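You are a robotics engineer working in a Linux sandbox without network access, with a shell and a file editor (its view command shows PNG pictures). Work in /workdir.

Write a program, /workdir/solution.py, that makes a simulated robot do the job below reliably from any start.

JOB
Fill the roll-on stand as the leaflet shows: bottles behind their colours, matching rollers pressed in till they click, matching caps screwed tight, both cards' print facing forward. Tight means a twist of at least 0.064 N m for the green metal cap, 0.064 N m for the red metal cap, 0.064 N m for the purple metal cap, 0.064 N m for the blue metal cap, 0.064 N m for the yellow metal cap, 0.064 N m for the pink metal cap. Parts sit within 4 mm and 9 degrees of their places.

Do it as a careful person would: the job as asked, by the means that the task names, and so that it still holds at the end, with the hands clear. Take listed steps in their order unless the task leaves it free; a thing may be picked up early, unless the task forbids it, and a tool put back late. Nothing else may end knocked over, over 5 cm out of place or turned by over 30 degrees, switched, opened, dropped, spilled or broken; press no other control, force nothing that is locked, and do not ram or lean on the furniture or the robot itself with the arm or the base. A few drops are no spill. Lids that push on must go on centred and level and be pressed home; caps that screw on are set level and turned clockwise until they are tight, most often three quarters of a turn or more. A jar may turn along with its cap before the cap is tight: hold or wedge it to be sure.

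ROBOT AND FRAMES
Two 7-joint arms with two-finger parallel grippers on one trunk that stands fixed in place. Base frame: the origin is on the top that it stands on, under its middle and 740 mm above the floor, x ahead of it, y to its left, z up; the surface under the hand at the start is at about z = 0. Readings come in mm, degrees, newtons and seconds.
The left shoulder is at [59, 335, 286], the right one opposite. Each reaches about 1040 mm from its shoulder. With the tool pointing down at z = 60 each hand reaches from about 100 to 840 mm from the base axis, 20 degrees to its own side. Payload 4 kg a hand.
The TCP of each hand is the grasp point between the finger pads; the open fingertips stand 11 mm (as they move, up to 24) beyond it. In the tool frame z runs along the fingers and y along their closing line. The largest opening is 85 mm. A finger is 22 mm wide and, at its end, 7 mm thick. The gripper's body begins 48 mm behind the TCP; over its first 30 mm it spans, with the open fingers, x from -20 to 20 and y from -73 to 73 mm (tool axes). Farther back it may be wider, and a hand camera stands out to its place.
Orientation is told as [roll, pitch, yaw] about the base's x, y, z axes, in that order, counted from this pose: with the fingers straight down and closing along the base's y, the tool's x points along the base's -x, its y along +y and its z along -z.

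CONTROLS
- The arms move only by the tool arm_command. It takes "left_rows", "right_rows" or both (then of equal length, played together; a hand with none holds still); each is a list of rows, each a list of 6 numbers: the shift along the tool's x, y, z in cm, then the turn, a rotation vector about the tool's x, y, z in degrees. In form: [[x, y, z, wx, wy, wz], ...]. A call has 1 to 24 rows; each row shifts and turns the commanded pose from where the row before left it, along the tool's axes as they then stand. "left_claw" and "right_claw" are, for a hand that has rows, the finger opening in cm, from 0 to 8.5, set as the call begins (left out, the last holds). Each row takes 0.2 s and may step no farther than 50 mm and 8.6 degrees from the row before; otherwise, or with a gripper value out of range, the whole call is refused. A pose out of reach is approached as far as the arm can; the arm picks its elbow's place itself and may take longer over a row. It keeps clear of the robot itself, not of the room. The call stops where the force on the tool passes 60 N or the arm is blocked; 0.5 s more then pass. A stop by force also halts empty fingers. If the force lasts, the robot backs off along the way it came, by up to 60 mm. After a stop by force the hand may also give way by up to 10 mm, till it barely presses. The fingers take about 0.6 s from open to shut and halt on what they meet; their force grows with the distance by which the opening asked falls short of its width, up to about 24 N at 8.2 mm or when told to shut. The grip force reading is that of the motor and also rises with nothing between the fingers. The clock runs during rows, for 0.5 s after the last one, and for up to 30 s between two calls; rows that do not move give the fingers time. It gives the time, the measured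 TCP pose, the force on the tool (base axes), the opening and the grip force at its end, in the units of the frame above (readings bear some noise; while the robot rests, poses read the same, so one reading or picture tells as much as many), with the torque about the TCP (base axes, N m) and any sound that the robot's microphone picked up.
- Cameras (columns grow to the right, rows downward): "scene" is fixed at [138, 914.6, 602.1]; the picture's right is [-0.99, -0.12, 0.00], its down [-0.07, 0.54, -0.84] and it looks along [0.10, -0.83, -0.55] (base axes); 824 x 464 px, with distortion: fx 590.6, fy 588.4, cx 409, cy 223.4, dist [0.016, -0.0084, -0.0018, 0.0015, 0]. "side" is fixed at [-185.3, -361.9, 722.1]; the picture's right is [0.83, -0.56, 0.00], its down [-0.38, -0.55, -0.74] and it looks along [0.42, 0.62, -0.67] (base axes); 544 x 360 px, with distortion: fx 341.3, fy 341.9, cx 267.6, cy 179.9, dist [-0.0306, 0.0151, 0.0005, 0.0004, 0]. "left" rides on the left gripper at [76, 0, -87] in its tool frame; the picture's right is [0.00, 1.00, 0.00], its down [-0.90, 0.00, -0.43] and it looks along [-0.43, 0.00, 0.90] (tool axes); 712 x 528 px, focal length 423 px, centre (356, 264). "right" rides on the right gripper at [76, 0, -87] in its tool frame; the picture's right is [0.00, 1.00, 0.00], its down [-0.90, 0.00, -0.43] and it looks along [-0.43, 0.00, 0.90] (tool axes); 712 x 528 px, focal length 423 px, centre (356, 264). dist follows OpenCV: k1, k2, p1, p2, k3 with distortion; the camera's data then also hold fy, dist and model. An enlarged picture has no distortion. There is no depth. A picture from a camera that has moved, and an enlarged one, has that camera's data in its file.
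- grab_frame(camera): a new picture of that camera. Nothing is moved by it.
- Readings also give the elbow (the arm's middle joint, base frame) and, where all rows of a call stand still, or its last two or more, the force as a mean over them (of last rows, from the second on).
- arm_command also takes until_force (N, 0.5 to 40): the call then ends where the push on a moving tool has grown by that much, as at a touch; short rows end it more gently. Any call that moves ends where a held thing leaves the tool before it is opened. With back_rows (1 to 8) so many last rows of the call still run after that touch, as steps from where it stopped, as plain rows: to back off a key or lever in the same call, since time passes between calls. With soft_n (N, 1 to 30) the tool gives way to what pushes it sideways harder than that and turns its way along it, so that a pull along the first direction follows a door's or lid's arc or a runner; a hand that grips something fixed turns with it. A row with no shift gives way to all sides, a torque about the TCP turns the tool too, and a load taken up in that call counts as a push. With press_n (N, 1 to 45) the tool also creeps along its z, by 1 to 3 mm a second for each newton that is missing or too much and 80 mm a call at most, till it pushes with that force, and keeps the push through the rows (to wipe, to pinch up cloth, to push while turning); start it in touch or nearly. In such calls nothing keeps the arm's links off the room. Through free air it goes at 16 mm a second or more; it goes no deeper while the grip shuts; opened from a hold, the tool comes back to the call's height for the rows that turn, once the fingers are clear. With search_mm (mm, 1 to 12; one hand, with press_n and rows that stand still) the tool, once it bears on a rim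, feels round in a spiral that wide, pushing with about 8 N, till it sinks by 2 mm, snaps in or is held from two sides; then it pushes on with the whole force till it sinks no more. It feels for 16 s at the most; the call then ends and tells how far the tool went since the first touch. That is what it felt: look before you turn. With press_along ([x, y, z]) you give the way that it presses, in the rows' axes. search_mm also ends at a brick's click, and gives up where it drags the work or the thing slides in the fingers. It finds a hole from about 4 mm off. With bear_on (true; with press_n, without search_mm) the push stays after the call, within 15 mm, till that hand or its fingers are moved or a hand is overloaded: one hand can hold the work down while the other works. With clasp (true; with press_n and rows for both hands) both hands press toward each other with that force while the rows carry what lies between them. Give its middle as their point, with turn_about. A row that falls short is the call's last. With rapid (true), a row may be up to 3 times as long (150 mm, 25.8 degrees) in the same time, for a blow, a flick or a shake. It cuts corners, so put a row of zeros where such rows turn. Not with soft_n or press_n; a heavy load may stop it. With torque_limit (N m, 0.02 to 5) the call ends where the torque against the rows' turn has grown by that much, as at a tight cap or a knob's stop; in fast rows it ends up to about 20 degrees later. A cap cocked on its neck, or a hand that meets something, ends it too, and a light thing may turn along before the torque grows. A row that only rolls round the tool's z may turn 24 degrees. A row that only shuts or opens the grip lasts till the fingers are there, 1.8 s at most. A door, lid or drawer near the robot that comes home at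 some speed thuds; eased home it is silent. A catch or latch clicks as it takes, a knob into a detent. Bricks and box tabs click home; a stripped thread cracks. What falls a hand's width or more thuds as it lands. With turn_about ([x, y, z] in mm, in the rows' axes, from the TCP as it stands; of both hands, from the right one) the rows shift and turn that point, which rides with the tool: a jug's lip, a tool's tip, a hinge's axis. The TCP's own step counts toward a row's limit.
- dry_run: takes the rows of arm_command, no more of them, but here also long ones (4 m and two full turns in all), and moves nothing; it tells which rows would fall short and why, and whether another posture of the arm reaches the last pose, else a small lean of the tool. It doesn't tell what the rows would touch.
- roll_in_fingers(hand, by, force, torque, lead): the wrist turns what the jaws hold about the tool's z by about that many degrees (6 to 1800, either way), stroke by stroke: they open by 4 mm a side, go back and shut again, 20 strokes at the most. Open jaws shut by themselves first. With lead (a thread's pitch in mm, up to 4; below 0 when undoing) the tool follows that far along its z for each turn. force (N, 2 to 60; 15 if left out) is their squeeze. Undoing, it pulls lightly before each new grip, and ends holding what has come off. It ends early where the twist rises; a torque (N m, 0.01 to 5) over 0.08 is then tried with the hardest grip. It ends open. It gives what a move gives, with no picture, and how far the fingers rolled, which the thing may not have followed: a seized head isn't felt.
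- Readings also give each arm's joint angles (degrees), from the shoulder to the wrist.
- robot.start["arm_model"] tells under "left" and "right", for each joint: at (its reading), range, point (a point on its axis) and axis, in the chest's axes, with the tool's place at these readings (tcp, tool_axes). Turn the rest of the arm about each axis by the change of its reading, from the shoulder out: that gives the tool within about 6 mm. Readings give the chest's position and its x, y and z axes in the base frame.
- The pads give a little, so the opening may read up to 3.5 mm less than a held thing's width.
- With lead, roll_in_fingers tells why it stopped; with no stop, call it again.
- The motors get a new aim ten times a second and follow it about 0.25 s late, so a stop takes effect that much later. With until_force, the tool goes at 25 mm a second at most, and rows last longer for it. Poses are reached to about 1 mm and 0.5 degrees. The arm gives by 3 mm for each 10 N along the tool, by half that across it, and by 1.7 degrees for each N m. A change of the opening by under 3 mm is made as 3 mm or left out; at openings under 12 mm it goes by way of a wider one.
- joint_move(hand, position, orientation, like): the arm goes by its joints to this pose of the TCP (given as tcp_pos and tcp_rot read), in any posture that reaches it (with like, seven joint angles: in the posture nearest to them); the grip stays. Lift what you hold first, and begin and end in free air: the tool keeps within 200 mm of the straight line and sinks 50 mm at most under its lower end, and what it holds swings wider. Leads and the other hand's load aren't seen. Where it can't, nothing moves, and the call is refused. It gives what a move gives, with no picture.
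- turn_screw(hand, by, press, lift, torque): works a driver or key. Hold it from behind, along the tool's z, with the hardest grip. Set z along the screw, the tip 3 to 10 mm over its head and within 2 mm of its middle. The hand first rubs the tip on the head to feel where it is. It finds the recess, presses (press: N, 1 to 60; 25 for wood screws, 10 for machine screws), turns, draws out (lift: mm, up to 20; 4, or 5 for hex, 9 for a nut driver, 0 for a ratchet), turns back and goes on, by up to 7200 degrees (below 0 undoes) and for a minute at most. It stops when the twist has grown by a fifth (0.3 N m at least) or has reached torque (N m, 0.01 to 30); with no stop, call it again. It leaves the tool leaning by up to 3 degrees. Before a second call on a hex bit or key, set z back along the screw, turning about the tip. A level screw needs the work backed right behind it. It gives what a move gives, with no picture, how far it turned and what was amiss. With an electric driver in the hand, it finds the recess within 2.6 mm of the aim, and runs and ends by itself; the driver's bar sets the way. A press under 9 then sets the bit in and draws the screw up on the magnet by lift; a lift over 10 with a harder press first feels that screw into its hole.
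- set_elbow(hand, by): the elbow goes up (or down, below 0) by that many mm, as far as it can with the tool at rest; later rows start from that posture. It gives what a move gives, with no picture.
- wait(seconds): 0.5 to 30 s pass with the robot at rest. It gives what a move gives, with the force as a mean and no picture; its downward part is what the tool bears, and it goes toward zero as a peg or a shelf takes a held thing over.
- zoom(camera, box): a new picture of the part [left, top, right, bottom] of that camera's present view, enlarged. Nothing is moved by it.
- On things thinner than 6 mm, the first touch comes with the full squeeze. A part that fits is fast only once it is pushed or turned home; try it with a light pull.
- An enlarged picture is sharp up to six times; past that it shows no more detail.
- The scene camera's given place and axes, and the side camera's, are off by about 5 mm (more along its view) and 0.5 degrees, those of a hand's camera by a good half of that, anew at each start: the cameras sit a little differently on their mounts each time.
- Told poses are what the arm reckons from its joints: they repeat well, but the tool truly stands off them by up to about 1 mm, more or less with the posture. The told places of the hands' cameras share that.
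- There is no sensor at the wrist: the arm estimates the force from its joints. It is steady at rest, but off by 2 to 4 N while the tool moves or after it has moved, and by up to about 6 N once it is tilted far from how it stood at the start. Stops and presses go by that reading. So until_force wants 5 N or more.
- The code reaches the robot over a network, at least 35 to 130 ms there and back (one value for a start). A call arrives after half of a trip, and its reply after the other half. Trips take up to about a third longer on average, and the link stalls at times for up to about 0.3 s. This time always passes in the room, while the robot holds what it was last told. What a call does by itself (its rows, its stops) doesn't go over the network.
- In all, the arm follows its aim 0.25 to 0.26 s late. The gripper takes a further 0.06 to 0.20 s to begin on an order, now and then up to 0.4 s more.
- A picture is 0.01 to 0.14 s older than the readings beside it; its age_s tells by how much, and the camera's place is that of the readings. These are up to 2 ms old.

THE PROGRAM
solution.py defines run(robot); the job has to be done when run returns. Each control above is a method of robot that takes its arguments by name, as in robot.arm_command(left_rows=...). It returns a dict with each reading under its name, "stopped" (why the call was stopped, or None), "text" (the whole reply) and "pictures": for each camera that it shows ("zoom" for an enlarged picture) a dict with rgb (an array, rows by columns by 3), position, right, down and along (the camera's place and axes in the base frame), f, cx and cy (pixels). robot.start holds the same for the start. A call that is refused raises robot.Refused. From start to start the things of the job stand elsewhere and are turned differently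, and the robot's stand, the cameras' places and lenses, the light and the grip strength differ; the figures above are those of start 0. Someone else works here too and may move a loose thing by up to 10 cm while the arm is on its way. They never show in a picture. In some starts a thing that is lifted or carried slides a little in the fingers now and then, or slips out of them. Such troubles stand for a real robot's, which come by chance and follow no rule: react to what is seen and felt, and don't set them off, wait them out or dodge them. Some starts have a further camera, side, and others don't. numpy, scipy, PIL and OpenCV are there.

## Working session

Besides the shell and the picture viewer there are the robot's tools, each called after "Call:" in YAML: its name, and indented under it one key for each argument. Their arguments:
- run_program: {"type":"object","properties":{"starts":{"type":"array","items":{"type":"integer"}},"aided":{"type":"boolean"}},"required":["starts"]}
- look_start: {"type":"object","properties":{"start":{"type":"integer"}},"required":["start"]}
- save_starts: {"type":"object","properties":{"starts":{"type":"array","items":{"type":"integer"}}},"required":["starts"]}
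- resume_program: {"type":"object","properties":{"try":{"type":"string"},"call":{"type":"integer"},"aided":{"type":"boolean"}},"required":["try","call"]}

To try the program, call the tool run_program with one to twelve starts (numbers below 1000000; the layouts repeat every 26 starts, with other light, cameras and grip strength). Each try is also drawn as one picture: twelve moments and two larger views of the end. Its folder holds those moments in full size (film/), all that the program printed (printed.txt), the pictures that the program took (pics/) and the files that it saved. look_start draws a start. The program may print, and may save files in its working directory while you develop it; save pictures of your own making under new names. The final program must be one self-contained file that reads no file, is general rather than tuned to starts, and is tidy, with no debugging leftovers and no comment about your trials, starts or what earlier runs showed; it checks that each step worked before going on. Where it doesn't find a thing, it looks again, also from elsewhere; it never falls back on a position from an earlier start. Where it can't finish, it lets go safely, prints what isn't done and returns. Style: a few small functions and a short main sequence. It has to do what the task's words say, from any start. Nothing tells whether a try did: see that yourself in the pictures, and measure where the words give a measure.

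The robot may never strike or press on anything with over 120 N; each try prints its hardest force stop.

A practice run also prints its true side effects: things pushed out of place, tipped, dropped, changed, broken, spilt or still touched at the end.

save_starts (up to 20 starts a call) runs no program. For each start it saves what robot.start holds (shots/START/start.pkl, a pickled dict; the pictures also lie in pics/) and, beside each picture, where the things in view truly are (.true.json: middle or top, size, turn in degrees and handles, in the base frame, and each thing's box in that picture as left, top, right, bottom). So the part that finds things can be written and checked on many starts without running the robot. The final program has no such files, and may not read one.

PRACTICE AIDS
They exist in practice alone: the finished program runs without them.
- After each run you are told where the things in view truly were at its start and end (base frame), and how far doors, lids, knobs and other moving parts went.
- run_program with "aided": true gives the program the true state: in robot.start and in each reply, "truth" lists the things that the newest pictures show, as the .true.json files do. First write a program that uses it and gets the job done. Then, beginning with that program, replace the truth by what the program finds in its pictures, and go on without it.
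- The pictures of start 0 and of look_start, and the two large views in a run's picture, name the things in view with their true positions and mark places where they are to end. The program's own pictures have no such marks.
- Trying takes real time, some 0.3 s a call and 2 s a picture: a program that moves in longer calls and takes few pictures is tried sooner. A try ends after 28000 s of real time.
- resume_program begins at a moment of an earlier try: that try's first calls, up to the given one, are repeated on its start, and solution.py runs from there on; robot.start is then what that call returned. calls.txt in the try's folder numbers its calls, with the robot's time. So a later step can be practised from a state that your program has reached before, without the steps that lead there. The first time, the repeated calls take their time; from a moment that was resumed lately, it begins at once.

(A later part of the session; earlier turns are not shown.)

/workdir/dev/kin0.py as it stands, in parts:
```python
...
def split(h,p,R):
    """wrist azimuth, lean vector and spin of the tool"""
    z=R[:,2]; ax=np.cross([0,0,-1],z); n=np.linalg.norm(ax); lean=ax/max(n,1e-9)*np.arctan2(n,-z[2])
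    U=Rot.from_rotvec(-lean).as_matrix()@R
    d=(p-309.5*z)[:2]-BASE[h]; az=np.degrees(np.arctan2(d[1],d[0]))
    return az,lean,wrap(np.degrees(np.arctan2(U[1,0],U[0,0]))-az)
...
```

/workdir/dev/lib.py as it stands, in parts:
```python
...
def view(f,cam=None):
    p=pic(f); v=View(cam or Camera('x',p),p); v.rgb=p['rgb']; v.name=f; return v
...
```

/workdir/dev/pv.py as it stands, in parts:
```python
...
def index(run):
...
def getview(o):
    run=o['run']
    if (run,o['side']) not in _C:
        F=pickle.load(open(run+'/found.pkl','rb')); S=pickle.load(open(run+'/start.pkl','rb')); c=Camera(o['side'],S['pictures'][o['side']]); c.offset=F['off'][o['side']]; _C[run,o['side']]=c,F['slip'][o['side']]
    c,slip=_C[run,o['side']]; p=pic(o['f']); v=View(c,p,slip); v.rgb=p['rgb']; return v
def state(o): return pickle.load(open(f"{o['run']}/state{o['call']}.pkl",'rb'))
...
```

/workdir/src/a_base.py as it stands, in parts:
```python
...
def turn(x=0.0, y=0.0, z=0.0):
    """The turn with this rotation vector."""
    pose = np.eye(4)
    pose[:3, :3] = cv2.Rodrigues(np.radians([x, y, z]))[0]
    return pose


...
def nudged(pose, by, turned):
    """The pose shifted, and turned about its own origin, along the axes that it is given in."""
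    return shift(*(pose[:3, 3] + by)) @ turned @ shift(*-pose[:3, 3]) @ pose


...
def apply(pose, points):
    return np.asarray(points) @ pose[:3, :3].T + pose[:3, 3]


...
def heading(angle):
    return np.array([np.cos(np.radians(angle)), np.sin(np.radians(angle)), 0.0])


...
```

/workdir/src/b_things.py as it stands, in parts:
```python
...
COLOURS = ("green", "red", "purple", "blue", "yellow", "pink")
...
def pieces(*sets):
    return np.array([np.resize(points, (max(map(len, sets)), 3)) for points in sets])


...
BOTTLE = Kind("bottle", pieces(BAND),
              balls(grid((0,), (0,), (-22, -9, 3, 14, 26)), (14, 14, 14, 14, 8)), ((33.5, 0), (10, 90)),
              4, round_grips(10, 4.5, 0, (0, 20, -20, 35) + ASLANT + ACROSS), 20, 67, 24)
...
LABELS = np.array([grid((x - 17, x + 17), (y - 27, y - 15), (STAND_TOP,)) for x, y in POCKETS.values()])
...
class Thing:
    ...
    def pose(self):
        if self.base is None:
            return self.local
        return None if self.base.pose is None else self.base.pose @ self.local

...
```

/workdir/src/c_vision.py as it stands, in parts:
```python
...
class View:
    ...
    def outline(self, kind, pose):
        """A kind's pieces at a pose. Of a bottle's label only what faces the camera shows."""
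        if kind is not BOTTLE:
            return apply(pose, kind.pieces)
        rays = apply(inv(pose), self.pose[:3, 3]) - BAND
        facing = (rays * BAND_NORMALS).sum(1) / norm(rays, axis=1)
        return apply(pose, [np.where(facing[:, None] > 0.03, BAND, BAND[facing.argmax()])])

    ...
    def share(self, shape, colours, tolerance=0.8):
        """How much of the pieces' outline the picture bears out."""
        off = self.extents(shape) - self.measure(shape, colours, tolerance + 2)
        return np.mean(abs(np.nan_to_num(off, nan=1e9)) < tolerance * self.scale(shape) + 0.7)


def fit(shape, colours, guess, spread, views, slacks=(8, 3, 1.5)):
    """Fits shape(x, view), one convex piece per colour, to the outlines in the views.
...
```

```bash
cd /workdir/dev; cat > v1.py <<'EOF'
from pv import *
import random,time
random.seed(1); rng=np.random.default_rng(0)
def model(st,view,pose):
    names=[c for c in COLOURS if st['things'][c+' bottle'][0]=='stand']
    return pieces(*apply(pose,LABELS),*(view.outline(BOTTLE,pose@st['things'][c+' bottle'][1])[0] for c in names)),COLOURS+tuple(names)
def test(st,view,pose):
    cols=model(st,view,pose)[1]
    x,(s,)=fit(lambda x,v:model(st,v,nudged(pose,x[:3],turn(z=x[3])))[0],cols,np.zeros(4),(1.5,1.5,.12,1.5),[view],(5,2,1))
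    sh=model(st,view,nudged(pose,x[:3],turn(z=x[3])))[0]
    per=np.array([view.share(sh[i:i+1],cols[i:i+1]) for i in range(len(cols))])
    return x,s,per
rows=[]
for n in (8,11,12,18,20,22):
    I=[o for o in index(f'030_start{n}') if o['note'].startswith('stand')]
    sc=lambda o:float(o['note'].split()[-1])
    I=[o for o in I if 0.13<sc(o)<0.45 and abs(float(o['note'].replace(']',' ').split()[-2]))<1.2]; random.shuffle(I)
    for o in I[:9]:
        st=state(o); v=getview(o); P=st['poses']['stand']
        x,s,per=test(st,v,P)
        bad=[]
        for k in range(4):
            a=rng.uniform(0,360); Q=nudged(P,rng.uniform(12,60)*heading(a),turn(z=rng.uniform(-25,25)))
            _,s2,p2=test(st,v,Q); bad.append(np.sort(p2)[-3:].mean())
        print(n,o['step'][:14],x,round(s,2),np.round(np.sort(per)[::-1][:5]*10).astype(int),'top3',round(np.sort(per)[-3:].mean(),2),'wrong',round(max(bad),2))
EOF
OMP_NUM_THREADS=1 timeout 500 python3 v1.py
```

```text
8 deliver green  [-0.5 -0.2 -0.1 -0.2] 0.31 [6 5 5 4 4] top3 0.57 wrong 0.11
8 deliver red ca [ 0.2 -0.1 -0.   0.2] 0.39 [8 7 6 5 5] top3 0.69 wrong 0.69
8 deliver header [-0.8  0.2  0.   0.1] 0.27 [7 5 5 4 4] top3 0.57 wrong 0.19
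8 deliver red ca [-0.2 -0.5 -0.   0.4] 0.37 [8 7 6 5 5] top3 0.68 wrong 0.15
8 deliver green  [-0.2 -0.1 -0.1 -0.3] 0.31 [6 5 5 4 4] top3 0.57 wrong 0.19
8 deliver red ro [-0.1 -0.3  0.2 -0.4] 0.44 [10  9  8  7  5] top3 0.9 wrong 0.19
8 deliver green  [ 1.  -0.5  0.3  0. ] 0.42 [10  9  8  8  5] top3 0.92 wrong 0.08
8 press green ro [ 0.3 -0.4  0.1 -0.2] 0.4 [9 6 5 5 5] top3 0.68 wrong 0.11
8 deliver green  [ 0.9 -0.5  0.3  0.1] 0.43 [10  9  9  5  5] top3 0.93 wrong 0.07
11 deliver green  [-1.6  0.6  0.1  0.1] 0.31 [10  8  7  5  4] top3 0.81 wrong 0.12
11 deliver blue r [ 0.2 -0.8  0.2  0.6] 0.33 [8 8 8 6 5] top3 0.79 wrong 0.06
11 deliver purple [-0.   0.2  0.1 -0.5] 0.29 [5 5 5 5 5] top3 0.53 wrong 0.11
11 deliver purple [-0.1  1.1  0.2  0.1] 0.26 [5 5 5 5 4] top3 0.5 wrong 0.11
11 deliver purple [ 0.1  1.3  0.3 -0.1] 0.23 [6 6 5 5 4] top3 0.56 wrong 0.18
11 screw pink cap [ 2.1 -2.2  0.  -5.5] 0.06 [2 1 1 1 1] top3 0.14 wrong 0.12
11 screw pink cap [ 1.6  0.2  0.  -4.5] 0.06 [2 1 1 1 1] top3 0.14 wrong 0.12
11 deliver red ro [-0.7  1.   0.2 -0.7] 0.33 [6 5 5 5 5] top3 0.51 wrong 0.43
11 deliver green  [-1.8  0.7  0.1 -0.3] 0.32 [9 9 6 5 5] top3 0.78 wrong 0.78
12 screw red cap [ 0.2  0.2 -0.1 -0.5] 0.29 [7 7 5 4 4] top3 0.64 wrong 0.14
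12 deliver purple [-0.5 -0.2  0.3 -0.3] 0.26 [8 6 5 4 4] top3 0.65 wrong 0.24
12 deliver header [ 0.6 -0.1 -0.  -0. ] 0.3 [6 5 5 4 4] top3 0.53 wrong 0.15
12 deliver purple [-0.6 -0.1  0.3 -0.2] 0.25 [8 6 5 4 4] top3 0.67 wrong 0.18
12 deliver red ro [-1.1 -0.2  0.3 -0.3] 0.3 [8 5 5 5 4] top3 0.64 wrong 0.18
12 deliver purple [ 0.   0.3 -0.2  0.2] 0.21 [6 5 5 3 3] top3 0.51 wrong 0.06
12 screw blue cap [ 0.8  0.3 -0.1 -0.2] 0.4 [10  9  7  6  6] top3 0.86 wrong 0.12
12 deliver green  [0.9 0.7 0.3 0.7] 0.35 [10  9  7  7  5] top3 0.86 wrong 0.12
12 press purple r [ 0.5 -0.3 -0.  -0.1] 0.42 [9 7 6 5 5] top3 0.72 wrong 0.11
18 screw pink cap [-0.4  0.4  0.  -0. ] 0.36 [8 8 6 6 5] top3 0.72 wrong 0.12
18 screw pink cap [ 0.   0.   0.1 -0. ] 0.37 [8 8 5 5 5] top3 0.67 wrong 0.29
18 screw red cap [0.9 0.3 0.1 0.4] 0.41 [7 6 6 5 5] top3 0.64 wrong 0.14
18 screw pink cap [-0.3  0.1  0.   0. ] 0.36 [8 8 5 5 5] top3 0.71 wrong 0.15
18 deliver purple [-0.3 -0.2  0.5 -0.3] 0.38 [10 10  8  6  5] top3 0.93 wrong 0.85
18 screw green ca [ 0.3 -0.6 -0.  -0. ] 0.35 [10  8  6  6  5] top3 0.81 wrong 0.11
18 screw purple c [-0.2 -0.   0.1 -0. ] 0.36 [6 5 5 5 5] top3 0.5 wrong 0.5
18 screw green ca [-0.2 -1.1  0.  -0.2] 0.2 [5 5 5 4 2] top3 0.47 wrong 0.07
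18 deliver green  [ 0.1 -0.7  0.1 -0.3] 0.36 [8 7 7 5 4] top3 0.72 wrong 0.12
20 deliver blue r [-2.4  0.6 -0.   0. ] 0.18 [8 4 3 3 2] top3 0.51 wrong 0.14
20 deliver blue r [-0.6  0.2  0.2  0.4] 0.24 [6 5 5 5 4] top3 0.54 wrong 0.17
20 deliver purple [-0.7 -0.8 -0.2  0.3] 0.18 [5 5 4 4 2] top3 0.46 wrong 0.21
20 deliver green  [-1.2 -0.3  0.2 -0.3] 0.25 [6 5 5 4 4] top3 0.51 wrong 0.21
20 deliver purple [-0.7 -1.  -0.1  0.6] 0.2 [5 5 5 4 3] top3 0.47 wrong 0.14
20 deliver purple [-0.4 -1.4  0.  -0.5] 0.31 [8 6 5 5 5] top3 0.6 wrong 0.17
20 deliver blue r [-2.7  0.7  0.   0.2] 0.18 [8 4 3 2 2] top3 0.5 wrong 0.01
20 deliver green  [-1.1 -0.6  0.1 -0.3] 0.26 [6 5 5 4 4] top3 0.51 wrong 0.51
20 deliver red ca [0.3 2.  0.1 1.1] 0.26 [8 6 5 5 3] top3 0.64 wrong 0.11
22 screw purple c [-2.3  1.7  0.  -6. ] 0.35 [9 8 5 5 5] top3 0.74 wrong 0.19
22 deliver green  [-2.1 -0.3  0.1  0.1] 0.24 [10  8  5  3  3] top3 0.78 wrong 0.08
22 screw red cap [-0.6 -0.3  0.  -1.3] 0.44 [10  8  8  7  5] top3 0.88 wrong 0.15
22 screw green ca [-0.4 -0.2  0.1  0. ] 0.36 [10  8  6  5  5] top3 0.81 wrong 0.1
22 screw green ca [-0.5 -0.5  0.1 -0.1] 0.38 [10  8  7  6  4] top3 0.81 wrong 0.15
22 deliver purple [ 0.8  1.5  0.1 -0.1] 0.44 [10  9  8  5  5] top3 0.89 wrong 0.15
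22 screw red cap [-0.8 -0.1  0.1 -1.3] 0.44 [10  8  8  7  5] top3 0.86 wrong 0.15
22 screw green ca [-0.6 -0.5  0.  -0. ] 0.35 [10  6  6  5  5] top3 0.75 wrong 0.07
22 screw purple c [-2.9  1.8  0.  -6. ] 0.35 [9 9 6 5 5] top3 0.78 wrong 0.11
```

```bash
cd /workdir; ls; wc -l src/*.py dev/hooks.py; cat build.sh; cat src/a_base.py src/b_things.py
```

```text
__pycache__
build.sh
dev
pics
runs
shots
solution.py
src
start0
   92 src/a_base.py
  116 src/b_things.py
  178 src/c_vision.py
  223 src/d_arm.py
  149 src/e_cell.py
  185 src/f_scene.py
  221 src/g_job.py
  105 src/h_steps.py
    6 src/i_main.py
   52 dev/hooks.py
 1327 total
#!/bin/bash
cd /workdir; cat src/[a-y]_*.py "$@" dev/hooks.py > solution.py; python3 -m py_compile solution.py
"""Fills the roll-on stand: bottles, rollers, caps, then the two cards.

Lengths are in mm and angles in degrees. A pose is a 4x4 matrix in the base frame. A hand's pose
has the tool's axes and its origin at the fingertips. A part's pose has its origin at the part's
middle and its z along the axis that ends up pointing up.
"""
from dataclasses import dataclass
from itertools import chain, combinations, groupby, islice, pairwise, product

import cv2
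import numpy as np
from numpy.linalg import inv, norm
from scipy.optimize import least_squares

# ---------------------------------------------------------------- geometry

UP = np.array([0.0, 0.0, 1.0])
DOWN = np.diag([-1.0, 1.0, -1.0, 1.0])


def shift(x=0.0, y=0.0, z=0.0):
    pose = np.eye(4)
    pose[:3, 3] = x, y, z
    return pose


def turn(x=0.0, y=0.0, z=0.0):
    """The turn with this rotation vector."""
    pose = np.eye(4)
    pose[:3, :3] = cv2.Rodrigues(np.radians([x, y, z]))[0]
    return pose


def place(x, y, z, yaw=0.0, pitch=0.0):
    return shift(x, y, z) @ turn(z=yaw) @ turn(y=pitch)


def above(pose, height):
    return shift(z=height) @ pose


def nudged(pose, by, turned):
    """The pose shifted, and turned about its own origin, along the axes that it is given in."""
    return shift(*(pose[:3, 3] + by)) @ turned @ shift(*-pose[:3, 3]) @ pose


def swung(pose, angle):
    """The pose turned about the vertical through its origin."""
    return nudged(pose, 0, turn(z=angle))


def rotation_vector(pose):
    return np.degrees(cv2.Rodrigues(pose[:3, :3])[0].ravel())


def apply(pose, points):
    return np.asarray(points) @ pose[:3, :3].T + pose[:3, 3]


def wrap(angle):
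    return (angle + 180) % 360 - 180


def bearing(vector):
    return np.degrees(np.arctan2(vector[1], vector[0]))


def heading(angle):
    return np.array([np.cos(np.radians(angle)), np.sin(np.radians(angle)), 0.0])


def cost_of(option):
    return option[0]


def grid(*axes):
    return np.array(list(product(*axes)), float)


def balls(centres, radius):
    return np.c_[centres, np.broadcast_to(radius, len(centres))]


def box(width, depth, low, high):
    return grid((-width / 2, width / 2), (-depth / 2, depth / 2), (low, high))


def revolved(*rings):
    """Points on rings (radius, z) about the z axis."""
    return np.array([radius * heading(a) + z * UP for radius, z in rings for a in range(0, 360, 15)])


# ---------------------------------------------------------------- the things of the job

# For each colour: its hue, how far from that it may lie, and its least saturation.
HUES = {"green": (141, 22, 0.3), "red": (0, 10, 0.4), "purple": (274, 22, 0.36), "blue": (218, 20, 0.42),
        "yellow": (49, 8, 0.57), "pink": (335, 12, 0.3), "wood": (31, 11, 0.3)}
COLOURS = ("green", "red", "purple", "blue", "yellow", "pink")


@dataclass(eq=False)
class Kind:
    name: str
    pieces: np.ndarray  # convex sets of points that show in colour
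    solid: np.ndarray  # balls that cover it
    rests: tuple = ()  # the heights and pitches at which it can rest on the table
    turns: int = 1  # in how many turns about its z it counts as the same
    grips: list = ()  # hand poses in its frame
    width: float = 0
    length: float = 0
    depth: float = 0  # how far it goes into or over its seat

    def opening(self, grip):
        return self.length if abs(grip[2, 1]) > 0.7 else self.width


def pieces(*sets):
    return np.array([np.resize(points, (max(map(len, sets)), 3)) for points in sets])


def slab(width, depth, heights, radius):
    """Balls that fill a rectangle at each of the heights."""
    sides = [np.linspace(-1, 1, int(s / radius / 1.3) + 1) * max(s / 2 - 0.7 * radius, 0) for s in (width, depth)]
    return balls(grid(*sides, heights), radius)


def round_grips(radius, bite, middle, leans):
    """Grips from above and, for a part that lies, such that the fingers just clear the table."""
    grips = []
    for lean in leans:
        rise = max(1.2 + 11 * abs(heading(lean)[0]) - radius, -6) if abs(lean) > 30 else 0
        along = bite - rise * np.tan(np.radians(abs(lean))) if abs(lean) < 60 else middle
        grips.append(place(np.sign(lean) * rise, 0, along, 0, lean) @ DOWN)
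    return grips


def end_grips(radius):
    """Grips on both ends of a part that lies, with the corners of the fingertips."""
    return [turn(x=side) @ shift(corner * (11 - 0.6 * radius), 0, 0.55 * radius) for side in (90, -90) for corner in (1, -1)]


def card_grips(bite):
    return [place(0, 0, bite, yaw, lean) @ DOWN for yaw in (0, 180) for lean in (0, 20, -20, 35, -35)]


ASLANT, ACROSS = (-35, -45, -55), (-70, -90, -110, 70, 90, 110, 125, 140)
BAND_NORMALS = np.array([heading(corner + a) for corner in range(0, 360, 90) for a in (0.1, 30, 60, 89.9)] * 2)
BAND = 8.05 * np.sign(BAND_NORMALS) + 2.05 * BAND_NORMALS + np.repeat([-5.4 * UP, 15.4 * UP], 16, 0)
BOTTLE = Kind("bottle", pieces(BAND),
              balls(grid((0,), (0,), (-22, -9, 3, 14, 26)), (14, 14, 14, 14, 8)), ((33.5, 0), (10, 90)),
              4, round_grips(10, 4.5, 0, (0, 20, -20, 35) + ASLANT + ACROSS), 20, 67, 24)
ROLLER = Kind("roller", pieces(revolved((3.5, -9.9), (4.4, -8.5), (6, -3), (6, 5.4), (4.7, 6.9))),
              balls(grid((0,), (0,), (-4, 4)), 7), ((6.1, 90),),
              24, round_grips(6.1, -1, 2, ASLANT + ACROSS) + end_grips(6.1), 12.4, 20, 5)
CAP = Kind("cap", pieces(revolved((9.3, -15.1), (9.25, 13.7), (7.75, 15.1))),
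           balls(grid((0,), (0,), (-7, 0, 6)), 11.3), ((15, 0), (9.5, 90)),
           24, round_grips(9.5, -3, 0, (0, 20, -20, 35) + ASLANT + ACROSS) + end_grips(9.5), 18.7, 30, 20)
HEADER = Kind("card", (), slab(140, 2, range(-68, 70, 8), 7), grips=card_grips(59), width=2, depth=24)
PRICE = Kind("card", pieces(box(90, 2, -27, 27)), slab(90, 2, range(-20, 21, 8), 7),
             grips=card_grips(20), width=2, depth=24)
RACK = Kind("rack", pieces(box(104, 64, 18, 18)), slab(104, 64, (9,), 11), ((0, 0),))

# The holder's and the stand's frames lie on the table under their middles, y toward their backs.
HOLDER = Kind("holder", pieces(box(90, 2, 30, 59) - (0, 17, 0), box(160, 66, 0, 30)), slab(160, 66, (9, 21), 11), ((0, 0),))
STAND_TOP, PITCH = 32.0, 2.0
POCKETS = dict(zip(COLOURS, grid((26, -22), (-48, 0, 48))[:, ::-1]))
LABELS = np.array([grid((x - 17, x + 17), (y - 27, y - 15), (STAND_TOP,)) for x, y in POCKETS.values()])
STAND = Kind("stand", LABELS, slab(160, 136, (10, 22), 11))

# The leaflet's frame lies on the table under the middle of its lower edge, y toward the wall. Its
# solid takes in the wall. BESIDE is where the neighbours on either side may keep their things.
SHEET = turn(x=60)
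PANEL = apply(SHEET, [np.vstack([box(26, 9, 0, 0), revolved((7, 0)) + (0, 15, 0)]) + (x, y, 0)
                      for y in (74, 37.5) for x in (88, 124.5, 161)])
LEAFLET = Kind("leaflet", PANEL, np.vstack([
    balls(apply(SHEET, grid(range(-198, 199, 22), range(20, 300, 21), (-12,))), 19), balls([(0, 100225, 300)], 100000)]))
BESIDE = np.vstack([balls(apply(SHEET, grid(range(-600, -389, 30), range(10, 300, 30), (-12,))), 24),
                    balls(apply(SHEET, grid([*range(-900, -620, 55), *range(660, 900, 55)], range(0, 300, 55), (-20,))), 45),
                    balls(grid(range(-595, -414, 30), range(-275, -120, 30), (22,)), 24),
                    balls(grid(range(-800, -599, 50), (-235, -185, -135), (45,)), 45)])
WORKPLACE = np.array([(-470, -560), (520, 120)])


class Thing:
    """A thing and where it is: by itself, or on the thing that it stands in."""

    def __init__(self, kind, *colours, name=None, base=None, local=None, seat=None):
        self.kind, self.colours, self.name = kind, colours, name or f"{colours[0]} {kind.name}"
        self.base, self.local, self.seat, self.last_seen = base, local, seat, np.array([300.0, 0, 0])

    @property
    def pose(self):
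        if self.base is None:
            return self.local
        return None if self.base.pose is None else self.base.pose @ self.local

    def put(self, pose, base=None):
        self.base, self.local = base, pose if base is None else inv(base.pose) @ pose
        if pose is not None:
            self.last_seen = pose[:3, 3]

    def points(self):
        return apply(self.pose, self.kind.pieces)

    def solid(self, pose=None):
        return balls(apply(self.pose if pose is None else pose, self.kind.solid[:, :3]), self.kind.solid[:, 3])
```

```bash
cd /workdir; cat src/c_vision.py src/d_arm.py
```

```text
# ---------------------------------------------------------------- pictures

DIRECTIONS = np.array([heading(a)[:2] for a in range(0, 360, 15)])


class Camera:
    """What is learnt about a camera: its colour cast and how far it sits off its told place."""

    def __init__(self, name, picture):
        self.name, self.f, self.size = name, picture["f"], np.array(picture["rgb"].shape[1::-1])
        pixels = picture["rgb"][::4, ::4].reshape(-1, 3).astype(float)
        top = pixels.max(1)
        grey = pixels[(np.ptp(pixels, axis=1) < 0.2 * top) & (top > 50) & (top < 245)]
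        self.gains = np.median(grey.mean(1, keepdims=True) / grey, 0).astype(np.float32)
        self.offset = np.eye(4)


class View:
    """One picture, kept as the outlines of its coloured patches."""

    def __init__(self, camera, picture, slip=0.0):
        self.camera, self.f = camera, picture["f"]
        self.centre, self.size = np.array([picture["cx"], picture["cy"]]), np.array(picture["rgb"].shape[1::-1])
        u, _, vt = np.linalg.svd(np.c_[picture["right"], picture["down"], picture["along"]])
        self.told = shift(*(picture["position"] - slip))
        self.told[:3, :3] = u @ vt
        smooth = cv2.GaussianBlur(picture["rgb"].astype(np.float32), (0, 0), 0.7)
        hue, saturation, value = cv2.split(cv2.cvtColor(smooth * camera.gains, cv2.COLOR_RGB2HSV))
        self.patches, self.value = {}, np.clip(value, 0, 255).astype(np.uint8)
        for colour, (middle, width, least) in HUES.items():
            mask = (np.abs(wrap(hue - middle)) < width) & (saturation > least) & (saturation * value > 18)
            found = cv2.findContours(mask.astype(np.uint8), cv2.RETR_EXTERNAL, cv2.CHAIN_APPROX_NONE)[0]
            self.patches[colour] = [c[:, 0] + 0.5 for c in found if cv2.contourArea(c) >= 4]

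    @property
    def pose(self):
        return self.told @ self.camera.offset

    def project(self, points):
        pose = self.pose
        local = (points - pose[:3, 3]) @ pose[:3, :3]
        return local[..., :2] / np.maximum(local[..., 2:], 1.0) * self.f + self.centre

    def lift(self, pixels, height):
        """Where the rays through these pixels come down to a height."""
        pose = self.pose
        rays = np.c_[(pixels - self.centre) / self.f, np.ones(len(pixels))] @ pose[:3, :3].T
        return pose[:3, 3] + rays * ((height - pose[2, 3]) / np.minimum(rays[:, 2], -0.02))[:, None]

    def spots(self, colour, height):
        """Middle and area of each patch of a colour, taken to lie level at a height."""
        spots = []
        for patch in self.patches[colour]:
            hull = cv2.convexHull(self.lift(patch, height)[:, :2].astype(np.float32))
            m = cv2.moments(hull)
            if m["m00"] > 0:
                spots.append((m["m10"] / m["m00"], m["m01"] / m["m00"], m["m00"]))
        return np.reshape(spots, (-1, 3))

    def outline(self, kind, pose):
        """A kind's pieces at a pose. Of a bottle's label only what faces the camera shows."""
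        if kind is not BOTTLE:
            return apply(pose, kind.pieces)
        rays = apply(inv(pose), self.pose[:3, 3]) - BAND
        facing = (rays * BAND_NORMALS).sum(1) / norm(rays, axis=1)
        return apply(pose, [np.where(facing[:, None] > 0.03, BAND, BAND[facing.argmax()])])

    def extents(self, shape):
        """How far each convex piece (a set of points) reaches in each direction of the picture."""
        return (self.project(shape) @ DIRECTIONS.T).max(1)

    def scale(self, shape):
        """Pixels per mm at the pieces."""
        return self.f / max((shape.mean((0, 1)) - self.told[:3, 3]) @ self.told[:3, 2], 1.0)

    def measure(self, shape, colours, slack):
        """The extents of the colours within slack of the pieces; NaN where they run on beyond."""
        seen = np.full((len(shape), len(DIRECTIONS)), np.nan)
        limits, speck = self.extents(shape) + slack * self.scale(shape) + 3, 12 * self.scale(shape) ** 2
        for i, colour in enumerate(colours):
            pixels = np.vstack([p for p in self.patches[colour] if cv2.contourArea(np.float32(p)) > speck] + [np.zeros((0, 2))])
            reach = pixels @ DIRECTIONS.T
            near = (reach <= limits[i]).all(1)
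            if near.sum() >= 6:
                pixels, reach = pixels[near], reach[near]
                cut = (reach > limits[i] - 1.5).any(1) | (pixels < 2).any(1) | (pixels > self.size - 2).any(1)
                seen[i] = np.where(cut[reach.argmax(0)], np.nan, reach.max(0) + 0.5)
        return seen

    def share(self, shape, colours, tolerance=0.8):
        """How much of the pieces' outline the picture bears out."""
        off = self.extents(shape) - self.measure(shape, colours, tolerance + 2)
        return np.mean(abs(np.nan_to_num(off, nan=1e9)) < tolerance * self.scale(shape) + 0.7)


def fit(shape, colours, guess, spread, views, slacks=(8, 3, 1.5)):
    """Fits shape(x, view), one convex piece per colour, to the outlines in the views.

    Returns x and, for each view, the share of the shape's outline that the picture bears out.
    """
    guess = x = np.array(guess, float)

    def costs(x, seen, tolerance):
        shapes = [shape(x, view) for view in views]
        off = np.nan_to_num([(view.extents(p) - s) / (tolerance * view.scale(p) + 0.7)
                             for view, p, s in zip(views, shapes, seen)]).ravel()
        return np.r_[np.sign(off) * np.sqrt(np.log1p(off ** 2)), (x - guess) / spread]

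    for slack in slacks:
        seen = [view.measure(shape(x, view), colours, slack) for view in views]
        x = least_squares(costs, x, args=(seen, slack / 5), method="lm", xtol=1e-4, ftol=1e-4).x
    return x, np.array([view.share(shape(x, view), colours) for view in views])


def refit(thing, pose, views, spread=(4, 4, 0.2, 10), slacks=(8, 3, 1.5)):
    """The pose, shifted and turned about the vertical, that fits the views, and their shares."""
    def moved(x):
        return nudged(pose, x[:3], turn(z=x[3]))

    x, shares = fit(lambda x, view: view.outline(thing.kind, moved(x)), thing.colours, np.zeros(4), spread, views, slacks)
    return moved(x), shares


def right_way_round(thing, pose, view):
    """A lying part's pose, end for end if the finer shape of its outline is better met so."""
    def misfit(pose):
        shape = view.outline(thing.kind, pose)
        off = (view.extents(shape) - view.measure(shape, thing.colours, 2)) / view.scale(shape)
        return np.minimum(abs(np.nan_to_num(off, nan=1)), 1).mean()

    fits = [refit(thing, pose @ turn(y=a), [view], (4, 4, 0.3, 10), (6, 2, 1)) for a in (0, 180)]
    return min(fits, key=lambda f: misfit(f[0]))


def find_pattern(thing, views):
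    """The pose that lays six pieces, one of each colour, on the patches of the views, or None."""
    marks, best, found = thing.kind.pieces.mean(1), 3.3, None
    for view in views:
        spots = [view.spots(colour, mark[2]) for colour, mark in zip(COLOURS, marks)]
        spots = [s[(s[:, 2] > 90) & (s[:, 2] < 1300), :2] for s in spots]
        for i, j in combinations(range(6), 2):
            for a, b in product(spots[i], spots[j]):
                if abs(norm(a - b) - norm((marks[i] - marks[j])[:2])) < 6:
                    yaw = bearing(b - a) - bearing(marks[j] - marks[i])
                    turned = apply(turn(z=yaw), marks)[:, :2]
                    origin = (a + b - turned[i] - turned[j]) / 2
                    gaps = np.array([norm(s - m - origin, axis=1).min(initial=99) for s, m in zip(spots, turned)])
                    hits = np.maximum(1 - (gaps / 6) ** 2, 0).sum()
                    if hits > best:
                        best, found = hits, (place(*origin, 0, yaw), [view])
    return found and refit(thing, *found)[0]


def sightings(thing, views, allowed):
    """Poses at which the views show the thing, each with a score that takes two views to pass 0.6."""
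    shape = thing.kind.pieces
    size = norm(np.ptp(shape[0], axis=0))
    for height, pitch in thing.kind.rests:
        middle = shift(*-(shape[0].min(0) + shape[0].max(0)) / 2)
        level = height - (turn(y=pitch) @ middle)[2, 3]
        spots = [view.spots(thing.colours[0], level) for view in views]
        spots = [s[(s[:, 2] > size ** 2 / 14) & (s[:, 2] < size ** 2), :2] for s in spots]
        if thing.kind is BOTTLE:
            rays = [s - view.pose[:2, 3] for view, s in zip(views, spots)]
            spots = [s + 6 * r / norm(r, axis=1, keepdims=True) for s, r in zip(spots, rays)]
        tried, reach = [], 4 + size / 10
        for spot in np.vstack(spots):
            near = [(view, s[norm(s - spot, axis=1).argmin()]) for view, s in zip(views, spots)
                    if norm(s - spot, axis=1).min(initial=99) < reach]
            if allowed(spot) and all(norm(spot - other) > reach for other in tried):
                tried.append(spot)
                seen_by, centre = [view for view, _ in near], np.median([s for _, s in near], 0)
                poses = [place(*centre, level, yaw, pitch) @ middle for yaw in range(0, 360, 15)]
                pose = max(poses, key=lambda p: sum(view.share(view.outline(thing.kind, p), thing.colours, 2) for view in seen_by))
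                pose, shares = refit(thing, pose, seen_by, slacks=(5, 2))
                yield np.sort(shares)[-2:].sum() / 2 + 0.03 * (shares > 0.6).sum(), pose


# ---------------------------------------------------------------- one arm

TO_TCP = shift(z=-24)
MOUNT = shift(76.3, 0, -110.5) @ turn(y=-25.5) @ turn(z=90)
UPPER_ARM, FOREARM, HAND = 421.0, 314.5, 333.5
STILL = [0.0] * 6
NO_BALLS = np.zeros((0, 4))


def hand_boxes(opening):
    """The gripper as boxes (low corner, high corner) in the hand's frame, mirrored in y."""
    y = opening / 2
    return np.array([[(-11, y, -38), (11, y + 6.5, 0)], [(-7, y, -44), (7, y + 13, -6.5)],
                     [(-20, 0, -72), (20, y + 28, -44)], [(-20, 0, -110), (20, 75, -65)],
                     [(-53, 0, -146), (101, 18, -110)], [(35, 0, -194), (81, 42, -162)]], float)


def reach(rise, margin):
    """The radii between which the wrist can stand at a height over the shoulder, the upper arm leaning out."""
    nearest, farthest, upright = np.sqrt(np.maximum([254 ** 2 - rise ** 2, 723 ** 2 - rise ** 2, FOREARM ** 2 - (rise - 418) ** 2], 0))
    return max(nearest, upright + margin, 160), farthest


def links(shoulder, elbow, hand, play=20):
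    """Balls along the upper arm, the forearm and the wrist, with play for the elbow to swing aside."""
    wrist, palm = apply(hand, [(0, 0, -HAND), (0, 0, -140)])
    lines = [((*shoulder, 50), (*elbow, 50 + play), 10), ((*elbow, 50 + play), (*wrist, 48), 8), ((*wrist, 42), (*palm, 42), 7)]
    return np.vstack([np.linspace(*line) for line in lines])[4:]


class Arm:
    """Moves one arm and its camera, and keeps track of the pose that it was last sent to."""

    def __init__(self, robot, side):
        self.robot, self.side, self.sign = robot, side, 1 if side == "left" else -1
        self.shoulder = np.array([60.0, 330.0 * self.sign, 286.0])
        self.read(robot.start)
        self.aim, self.claw, self.load, self.width = self.pose, self.opening, NO_BALLS, 0.0
        self.model = {key: np.array(value) for key, value in robot.start["arm_model"][side].items()}
        picture = robot.start["pictures"][side]
        self.camera = Camera(side, picture)
        self.slip = picture["position"] - (self.pose @ MOUNT)[:3, 3]

    def read(self, reply):
        roll, pitch, yaw = reply[f"{self.side}_tcp_rot"]
        self.pose = place(*reply[f"{self.side}_tcp_pos"], yaw, pitch) @ turn(x=roll) @ DOWN @ inv(TO_TCP)
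        self.push = reply[f"{self.side}_contact_force"][2]
        self.opening = reply[f"{self.side}_opening"]
        self.joints = reply[f"{self.side}_joint angles"]
        self.elbow = np.array(reply[f"{self.side}_elbow"], float)
        self.text = reply["text"]

    def elbow_for(self, hand):
        """The elbow's highest place for a pose of the hand, or None if that is out of reach."""
        line = apply(hand, (0, 0, -HAND)) - self.shoulder
        span, (nearest, farthest) = norm(line), reach(line[2], 10)
        if not nearest - 2 < norm(line[:2]) < farthest + 2:
            return None
        along, line = (UPPER_ARM ** 2 - FOREARM ** 2 + span ** 2) / (2 * span), line / span
        across = UP - line * line[2]
        elbow = along * line + np.sqrt(UPPER_ARM ** 2 - along ** 2) * across / norm(across)
        forearm, side = (span * line - elbow) / FOREARM, heading(bearing(line) + 90)
        ahead, aside, inward = np.array([forearm, side, np.cross(side, forearm)]) @ hand[:3, 2]
        return self.shoulder + elbow if ahead > -0.36 and inward > max(0.25 - aside ** 2, -0.25) else None

    def twist(self, hand):
        """The last joint's angle at a pose: the tool's spin, and what a sideways lean adds to that."""
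        hinge = np.cross(apply(hand, (0, 0, -HAND)) - self.elbow_for(hand), hand[:3, 2]) @ hand[:3, :3]
        spin = self.posture(hand)[5]
        return spin + wrap(bearing(hinge) + 90 - spin)

    def skeleton(self, joints):
        """A point on each joint's axis and the TCP, and the axes."""
        pose, points, axes = shift(z=self.shoulder[2]), [], []
        for point, axis, angle in zip(self.model["point"], self.model["axis"], joints - self.model["at"]):
            points.append(apply(pose, point))
            axes.append(pose[:3, :3] @ axis)
            pose = pose @ shift(*point) @ turn(*axis * angle) @ shift(*-point)
        return np.array(points + [apply(pose, self.model["tcp"])]), np.array(axes)

    def elbows_along(self, path):
        """Where the elbow goes on a path, given that the joints share each step with the least motion."""
        joints = np.array(self.joints, float)
        for a, b in pairwise(pose @ TO_TCP for pose in [self.aim] + path):
            for _ in range(2):
                points, axes = self.skeleton(joints)
                jacobian = np.c_[np.cross(axes, points[7] - points[:7]) * np.pi / 180, axes].T
                joints += np.linalg.pinv(jacobian) @ np.r_[(b - a)[:3, 3], rotation_vector(b @ inv(a))] / 2
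            yield points[3]

    def body(self, hand=None):
        """Balls over the moving parts of the arm, as it stands or with the hand at a pose."""
        hand, elbow, play = (self.pose, self.elbow, 0) if hand is None else (hand, self.elbow_for(hand), 20)
        gripper = balls(apply(hand, [(0, 0, -25), (0, 0, -88), (80, 0, -125), (58, 0, -178)]), [40, 80, 32, 50])
        return gripper if elbow is None else np.vstack([links(self.shoulder, elbow, hand, play), gripper])

    def posture(self, hand=None):
        """The wrist's bearing and radius, the tips' height, the tool's lean (2) and its spin."""
        pose = self.aim if hand is None else hand
        wrist, axis = apply(pose, (0, 0, -HAND)) - self.shoulder, np.cross(-UP, pose[:3, 2])
        lean = axis / max(norm(axis), 1e-9) * np.degrees(np.arctan2(norm(axis), -pose[2, 2]))
        spin = wrap(bearing((turn(*-lean) @ pose)[:3, 0]) - bearing(wrist))
        if hand is None:
            spin += 360 * round((-self.sign * self.joints[6] - spin) / 360)
        return np.array([bearing(wrist), norm(wrist[:2]), pose[2, 3], lean[0], lean[1], spin])

    def hand_at(self, around, radius, height, lean_x, lean_y, spin):
        """The pose for a posture, with the radius brought within reach."""
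        hand = turn(lean_x, lean_y) @ turn(z=around + spin + 180) @ DOWN
        radius = np.clip(radius, *reach(height - HAND * hand[2, 2] - self.shoulder[2], 45))
        hand[:3, 3] = self.shoulder + radius * heading(around) + HAND * hand[:3, 2]
        hand[2, 3] = height
        return hand

    def effort(self, a, b):
        """About how many rows lie between two postures."""
        d = b - a
        way = norm([np.radians(d[0]) * (a[1] + b[1]) / 2, d[1], d[2]]) + 5 * norm(d[3:5])
        return max(way / 42, norm([d[3], d[4], d[0] + d[5]]) / 8.2)

    def glide(self, a, b):
        """Poses from one posture to another, the wrist going straight where its column lets it."""
        poses, arc = [], min(abs(b[0] - a[0]) / 180, 0.95)
        for t in np.linspace(0, 1, int(self.effort(a, b)) + 2)[1:]:
            now = a + (b - a) * t
            now[1] = np.sinc(arc) / ((1 - t) * np.sinc(arc * (1 - t)) / a[1] + t * np.sinc(arc * t) / b[1])
            poses.append(self.hand_at(*now))
        return poses

    def rows(self, path, longest=48.0, widest=8.5):
        rows, last = [], self.aim @ TO_TCP
        for pose in path:
            step, last = inv(last) @ pose @ TO_TCP, pose @ TO_TCP
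            move, spin = step[:3, 3], rotation_vector(step)
            only_rolls = norm(move) + norm(spin[:2]) < 1e-4
            count = int(max(norm(move) / longest, norm(spin) / (max(widest, 21) if only_rolls else widest))) + 1
            for _ in range(count):
                rows.append(np.round([*(move / count / 10), *(spin / count)], 5).tolist())
                move = move @ turn(*spin / count)[:3, :3]
        return rows

    def can_follow(self, path):
        corners = path[::-1][::len(path) // 24 + 1][::-1]
        reply = self.robot.dry_run(**{f"{self.side}_rows": self.rows(corners, 4000, 180)})
        return "fall short" not in reply["text"]

    def play(self, path, claw=None, rest=0, **options):
        """Goes through the poses; False if the arm was stopped on the way."""
        rows = self.rows(path) + [STILL] * rest
        if claw is not None:
            self.claw, options[f"{self.side}_claw"] = claw, claw / 10
        for first in range(0, len(rows), 24):
            reply = self.robot.arm_command(**{f"{self.side}_rows": rows[first:first + 24]}, **options)
            self.read(reply)
            if reply["stopped"] or "out of reach" in self.text:
                self.aim = self.pose
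                return False
        self.aim = path[-1]
        return True

    def grip(self, claw):
        self.play([self.aim], claw, rest=1)

    def holds(self):
        return abs(self.opening - self.width) < min(self.width - 0.9, 3)

    def roll(self, by, torque):
        """Turns a cap clockwise along its thread; gives whether the twist rose to the torque."""
        self.read(self.robot.roll_in_fingers(hand=self.side, by=by, force=24, torque=torque, lead=PITCH))
        self.aim, self.claw = self.pose, self.opening
        return "rose to the torque" in self.text

    def move(self, path, claw=None, **options):
        """Goes through free air, and learns from where the hand ends how far its aim is off."""
        arrived = self.play(path, claw, rest=1, **options)
        error = inv(self.aim) @ self.pose
        self.aim = self.aim @ shift(*0.6 * error[:3, 3]) @ turn(*0.6 * rotation_vector(error))
        return arrived

    def settle(self, hand):
        for _ in range(3):
            if norm((self.pose - hand)[:2, 3]) < 0.6 and abs((self.pose - hand)[2, 3]) < 1.0:
                break
            self.move([hand])

    def straighten(self):
        """Lifts the hand and brings the arm into the plain posture, elbow up, that all paths count on."""
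        self.move([above(self.pose, max(345 - self.pose[2, 3], 0))])
        around, radius, height, _, _, spin = self.posture()
        spin = np.clip(spin, -150, 150)
        tcp = self.hand_at(around, radius, height, 0, 0, spin) @ TO_TCP
        self.read(self.robot.joint_move(hand=self.side, position=tcp[:3, 3].tolist(), orientation=[0, 0, bearing(-tcp[:3, 0])],
                                        like=[-self.sign * around, 20, 0, 85, 0, 80, -self.sign * spin]))
        self.aim = self.pose
        self.raise_elbow(25)

    def raise_elbow(self, beyond=70):
        best = self.elbow_for(self.pose)
        if best is not None and norm(best - self.elbow) > beyond:
            self.read(self.robot.set_elbow(hand=self.side, by=300))

    def zoom(self, low, high):
        picture = self.robot.zoom(camera=self.side, box=np.rint([*low, *high]).astype(int).tolist())["pictures"]["zoom"]
        self.slip = 0.85 * self.slip + 0.15 * (picture["position"] - (self.pose @ MOUNT)[:3, 3])
        return picture

    def picture(self, points, margin):
        """A view from the hand's camera, enlarged around the points."""
        local = apply(inv(self.pose @ MOUNT), np.reshape(points, (-1, 3)))
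        size, pixels = self.camera.size, local[:, :2] / local[:, 2:] * self.camera.f
        span = np.ptp(pixels, axis=0) + 2 * margin * self.camera.f / local[:, 2].mean()
        half = size / 2 * np.clip((span / size).max(), 1 / 6, 1)
        middle = np.clip((pixels.min(0) + pixels.max(0) + size) / 2, half, size - half)
        return View(self.camera, self.zoom(middle - half, middle + half), self.slip)

    def panorama(self):
        """All that the hand's camera sees, put together from four enlarged quarters."""
        half = self.camera.size // 2
        quarters = [[self.zoom(half * (i, j), half * (i + 1, j + 1)) for i in (0, 1)] for j in (0, 1)]
        whole = np.vstack([np.hstack([quarter["rgb"] for quarter in row]) for row in quarters])
        return View(self.camera, dict(quarters[0][0], rgb=whole), self.slip)
```

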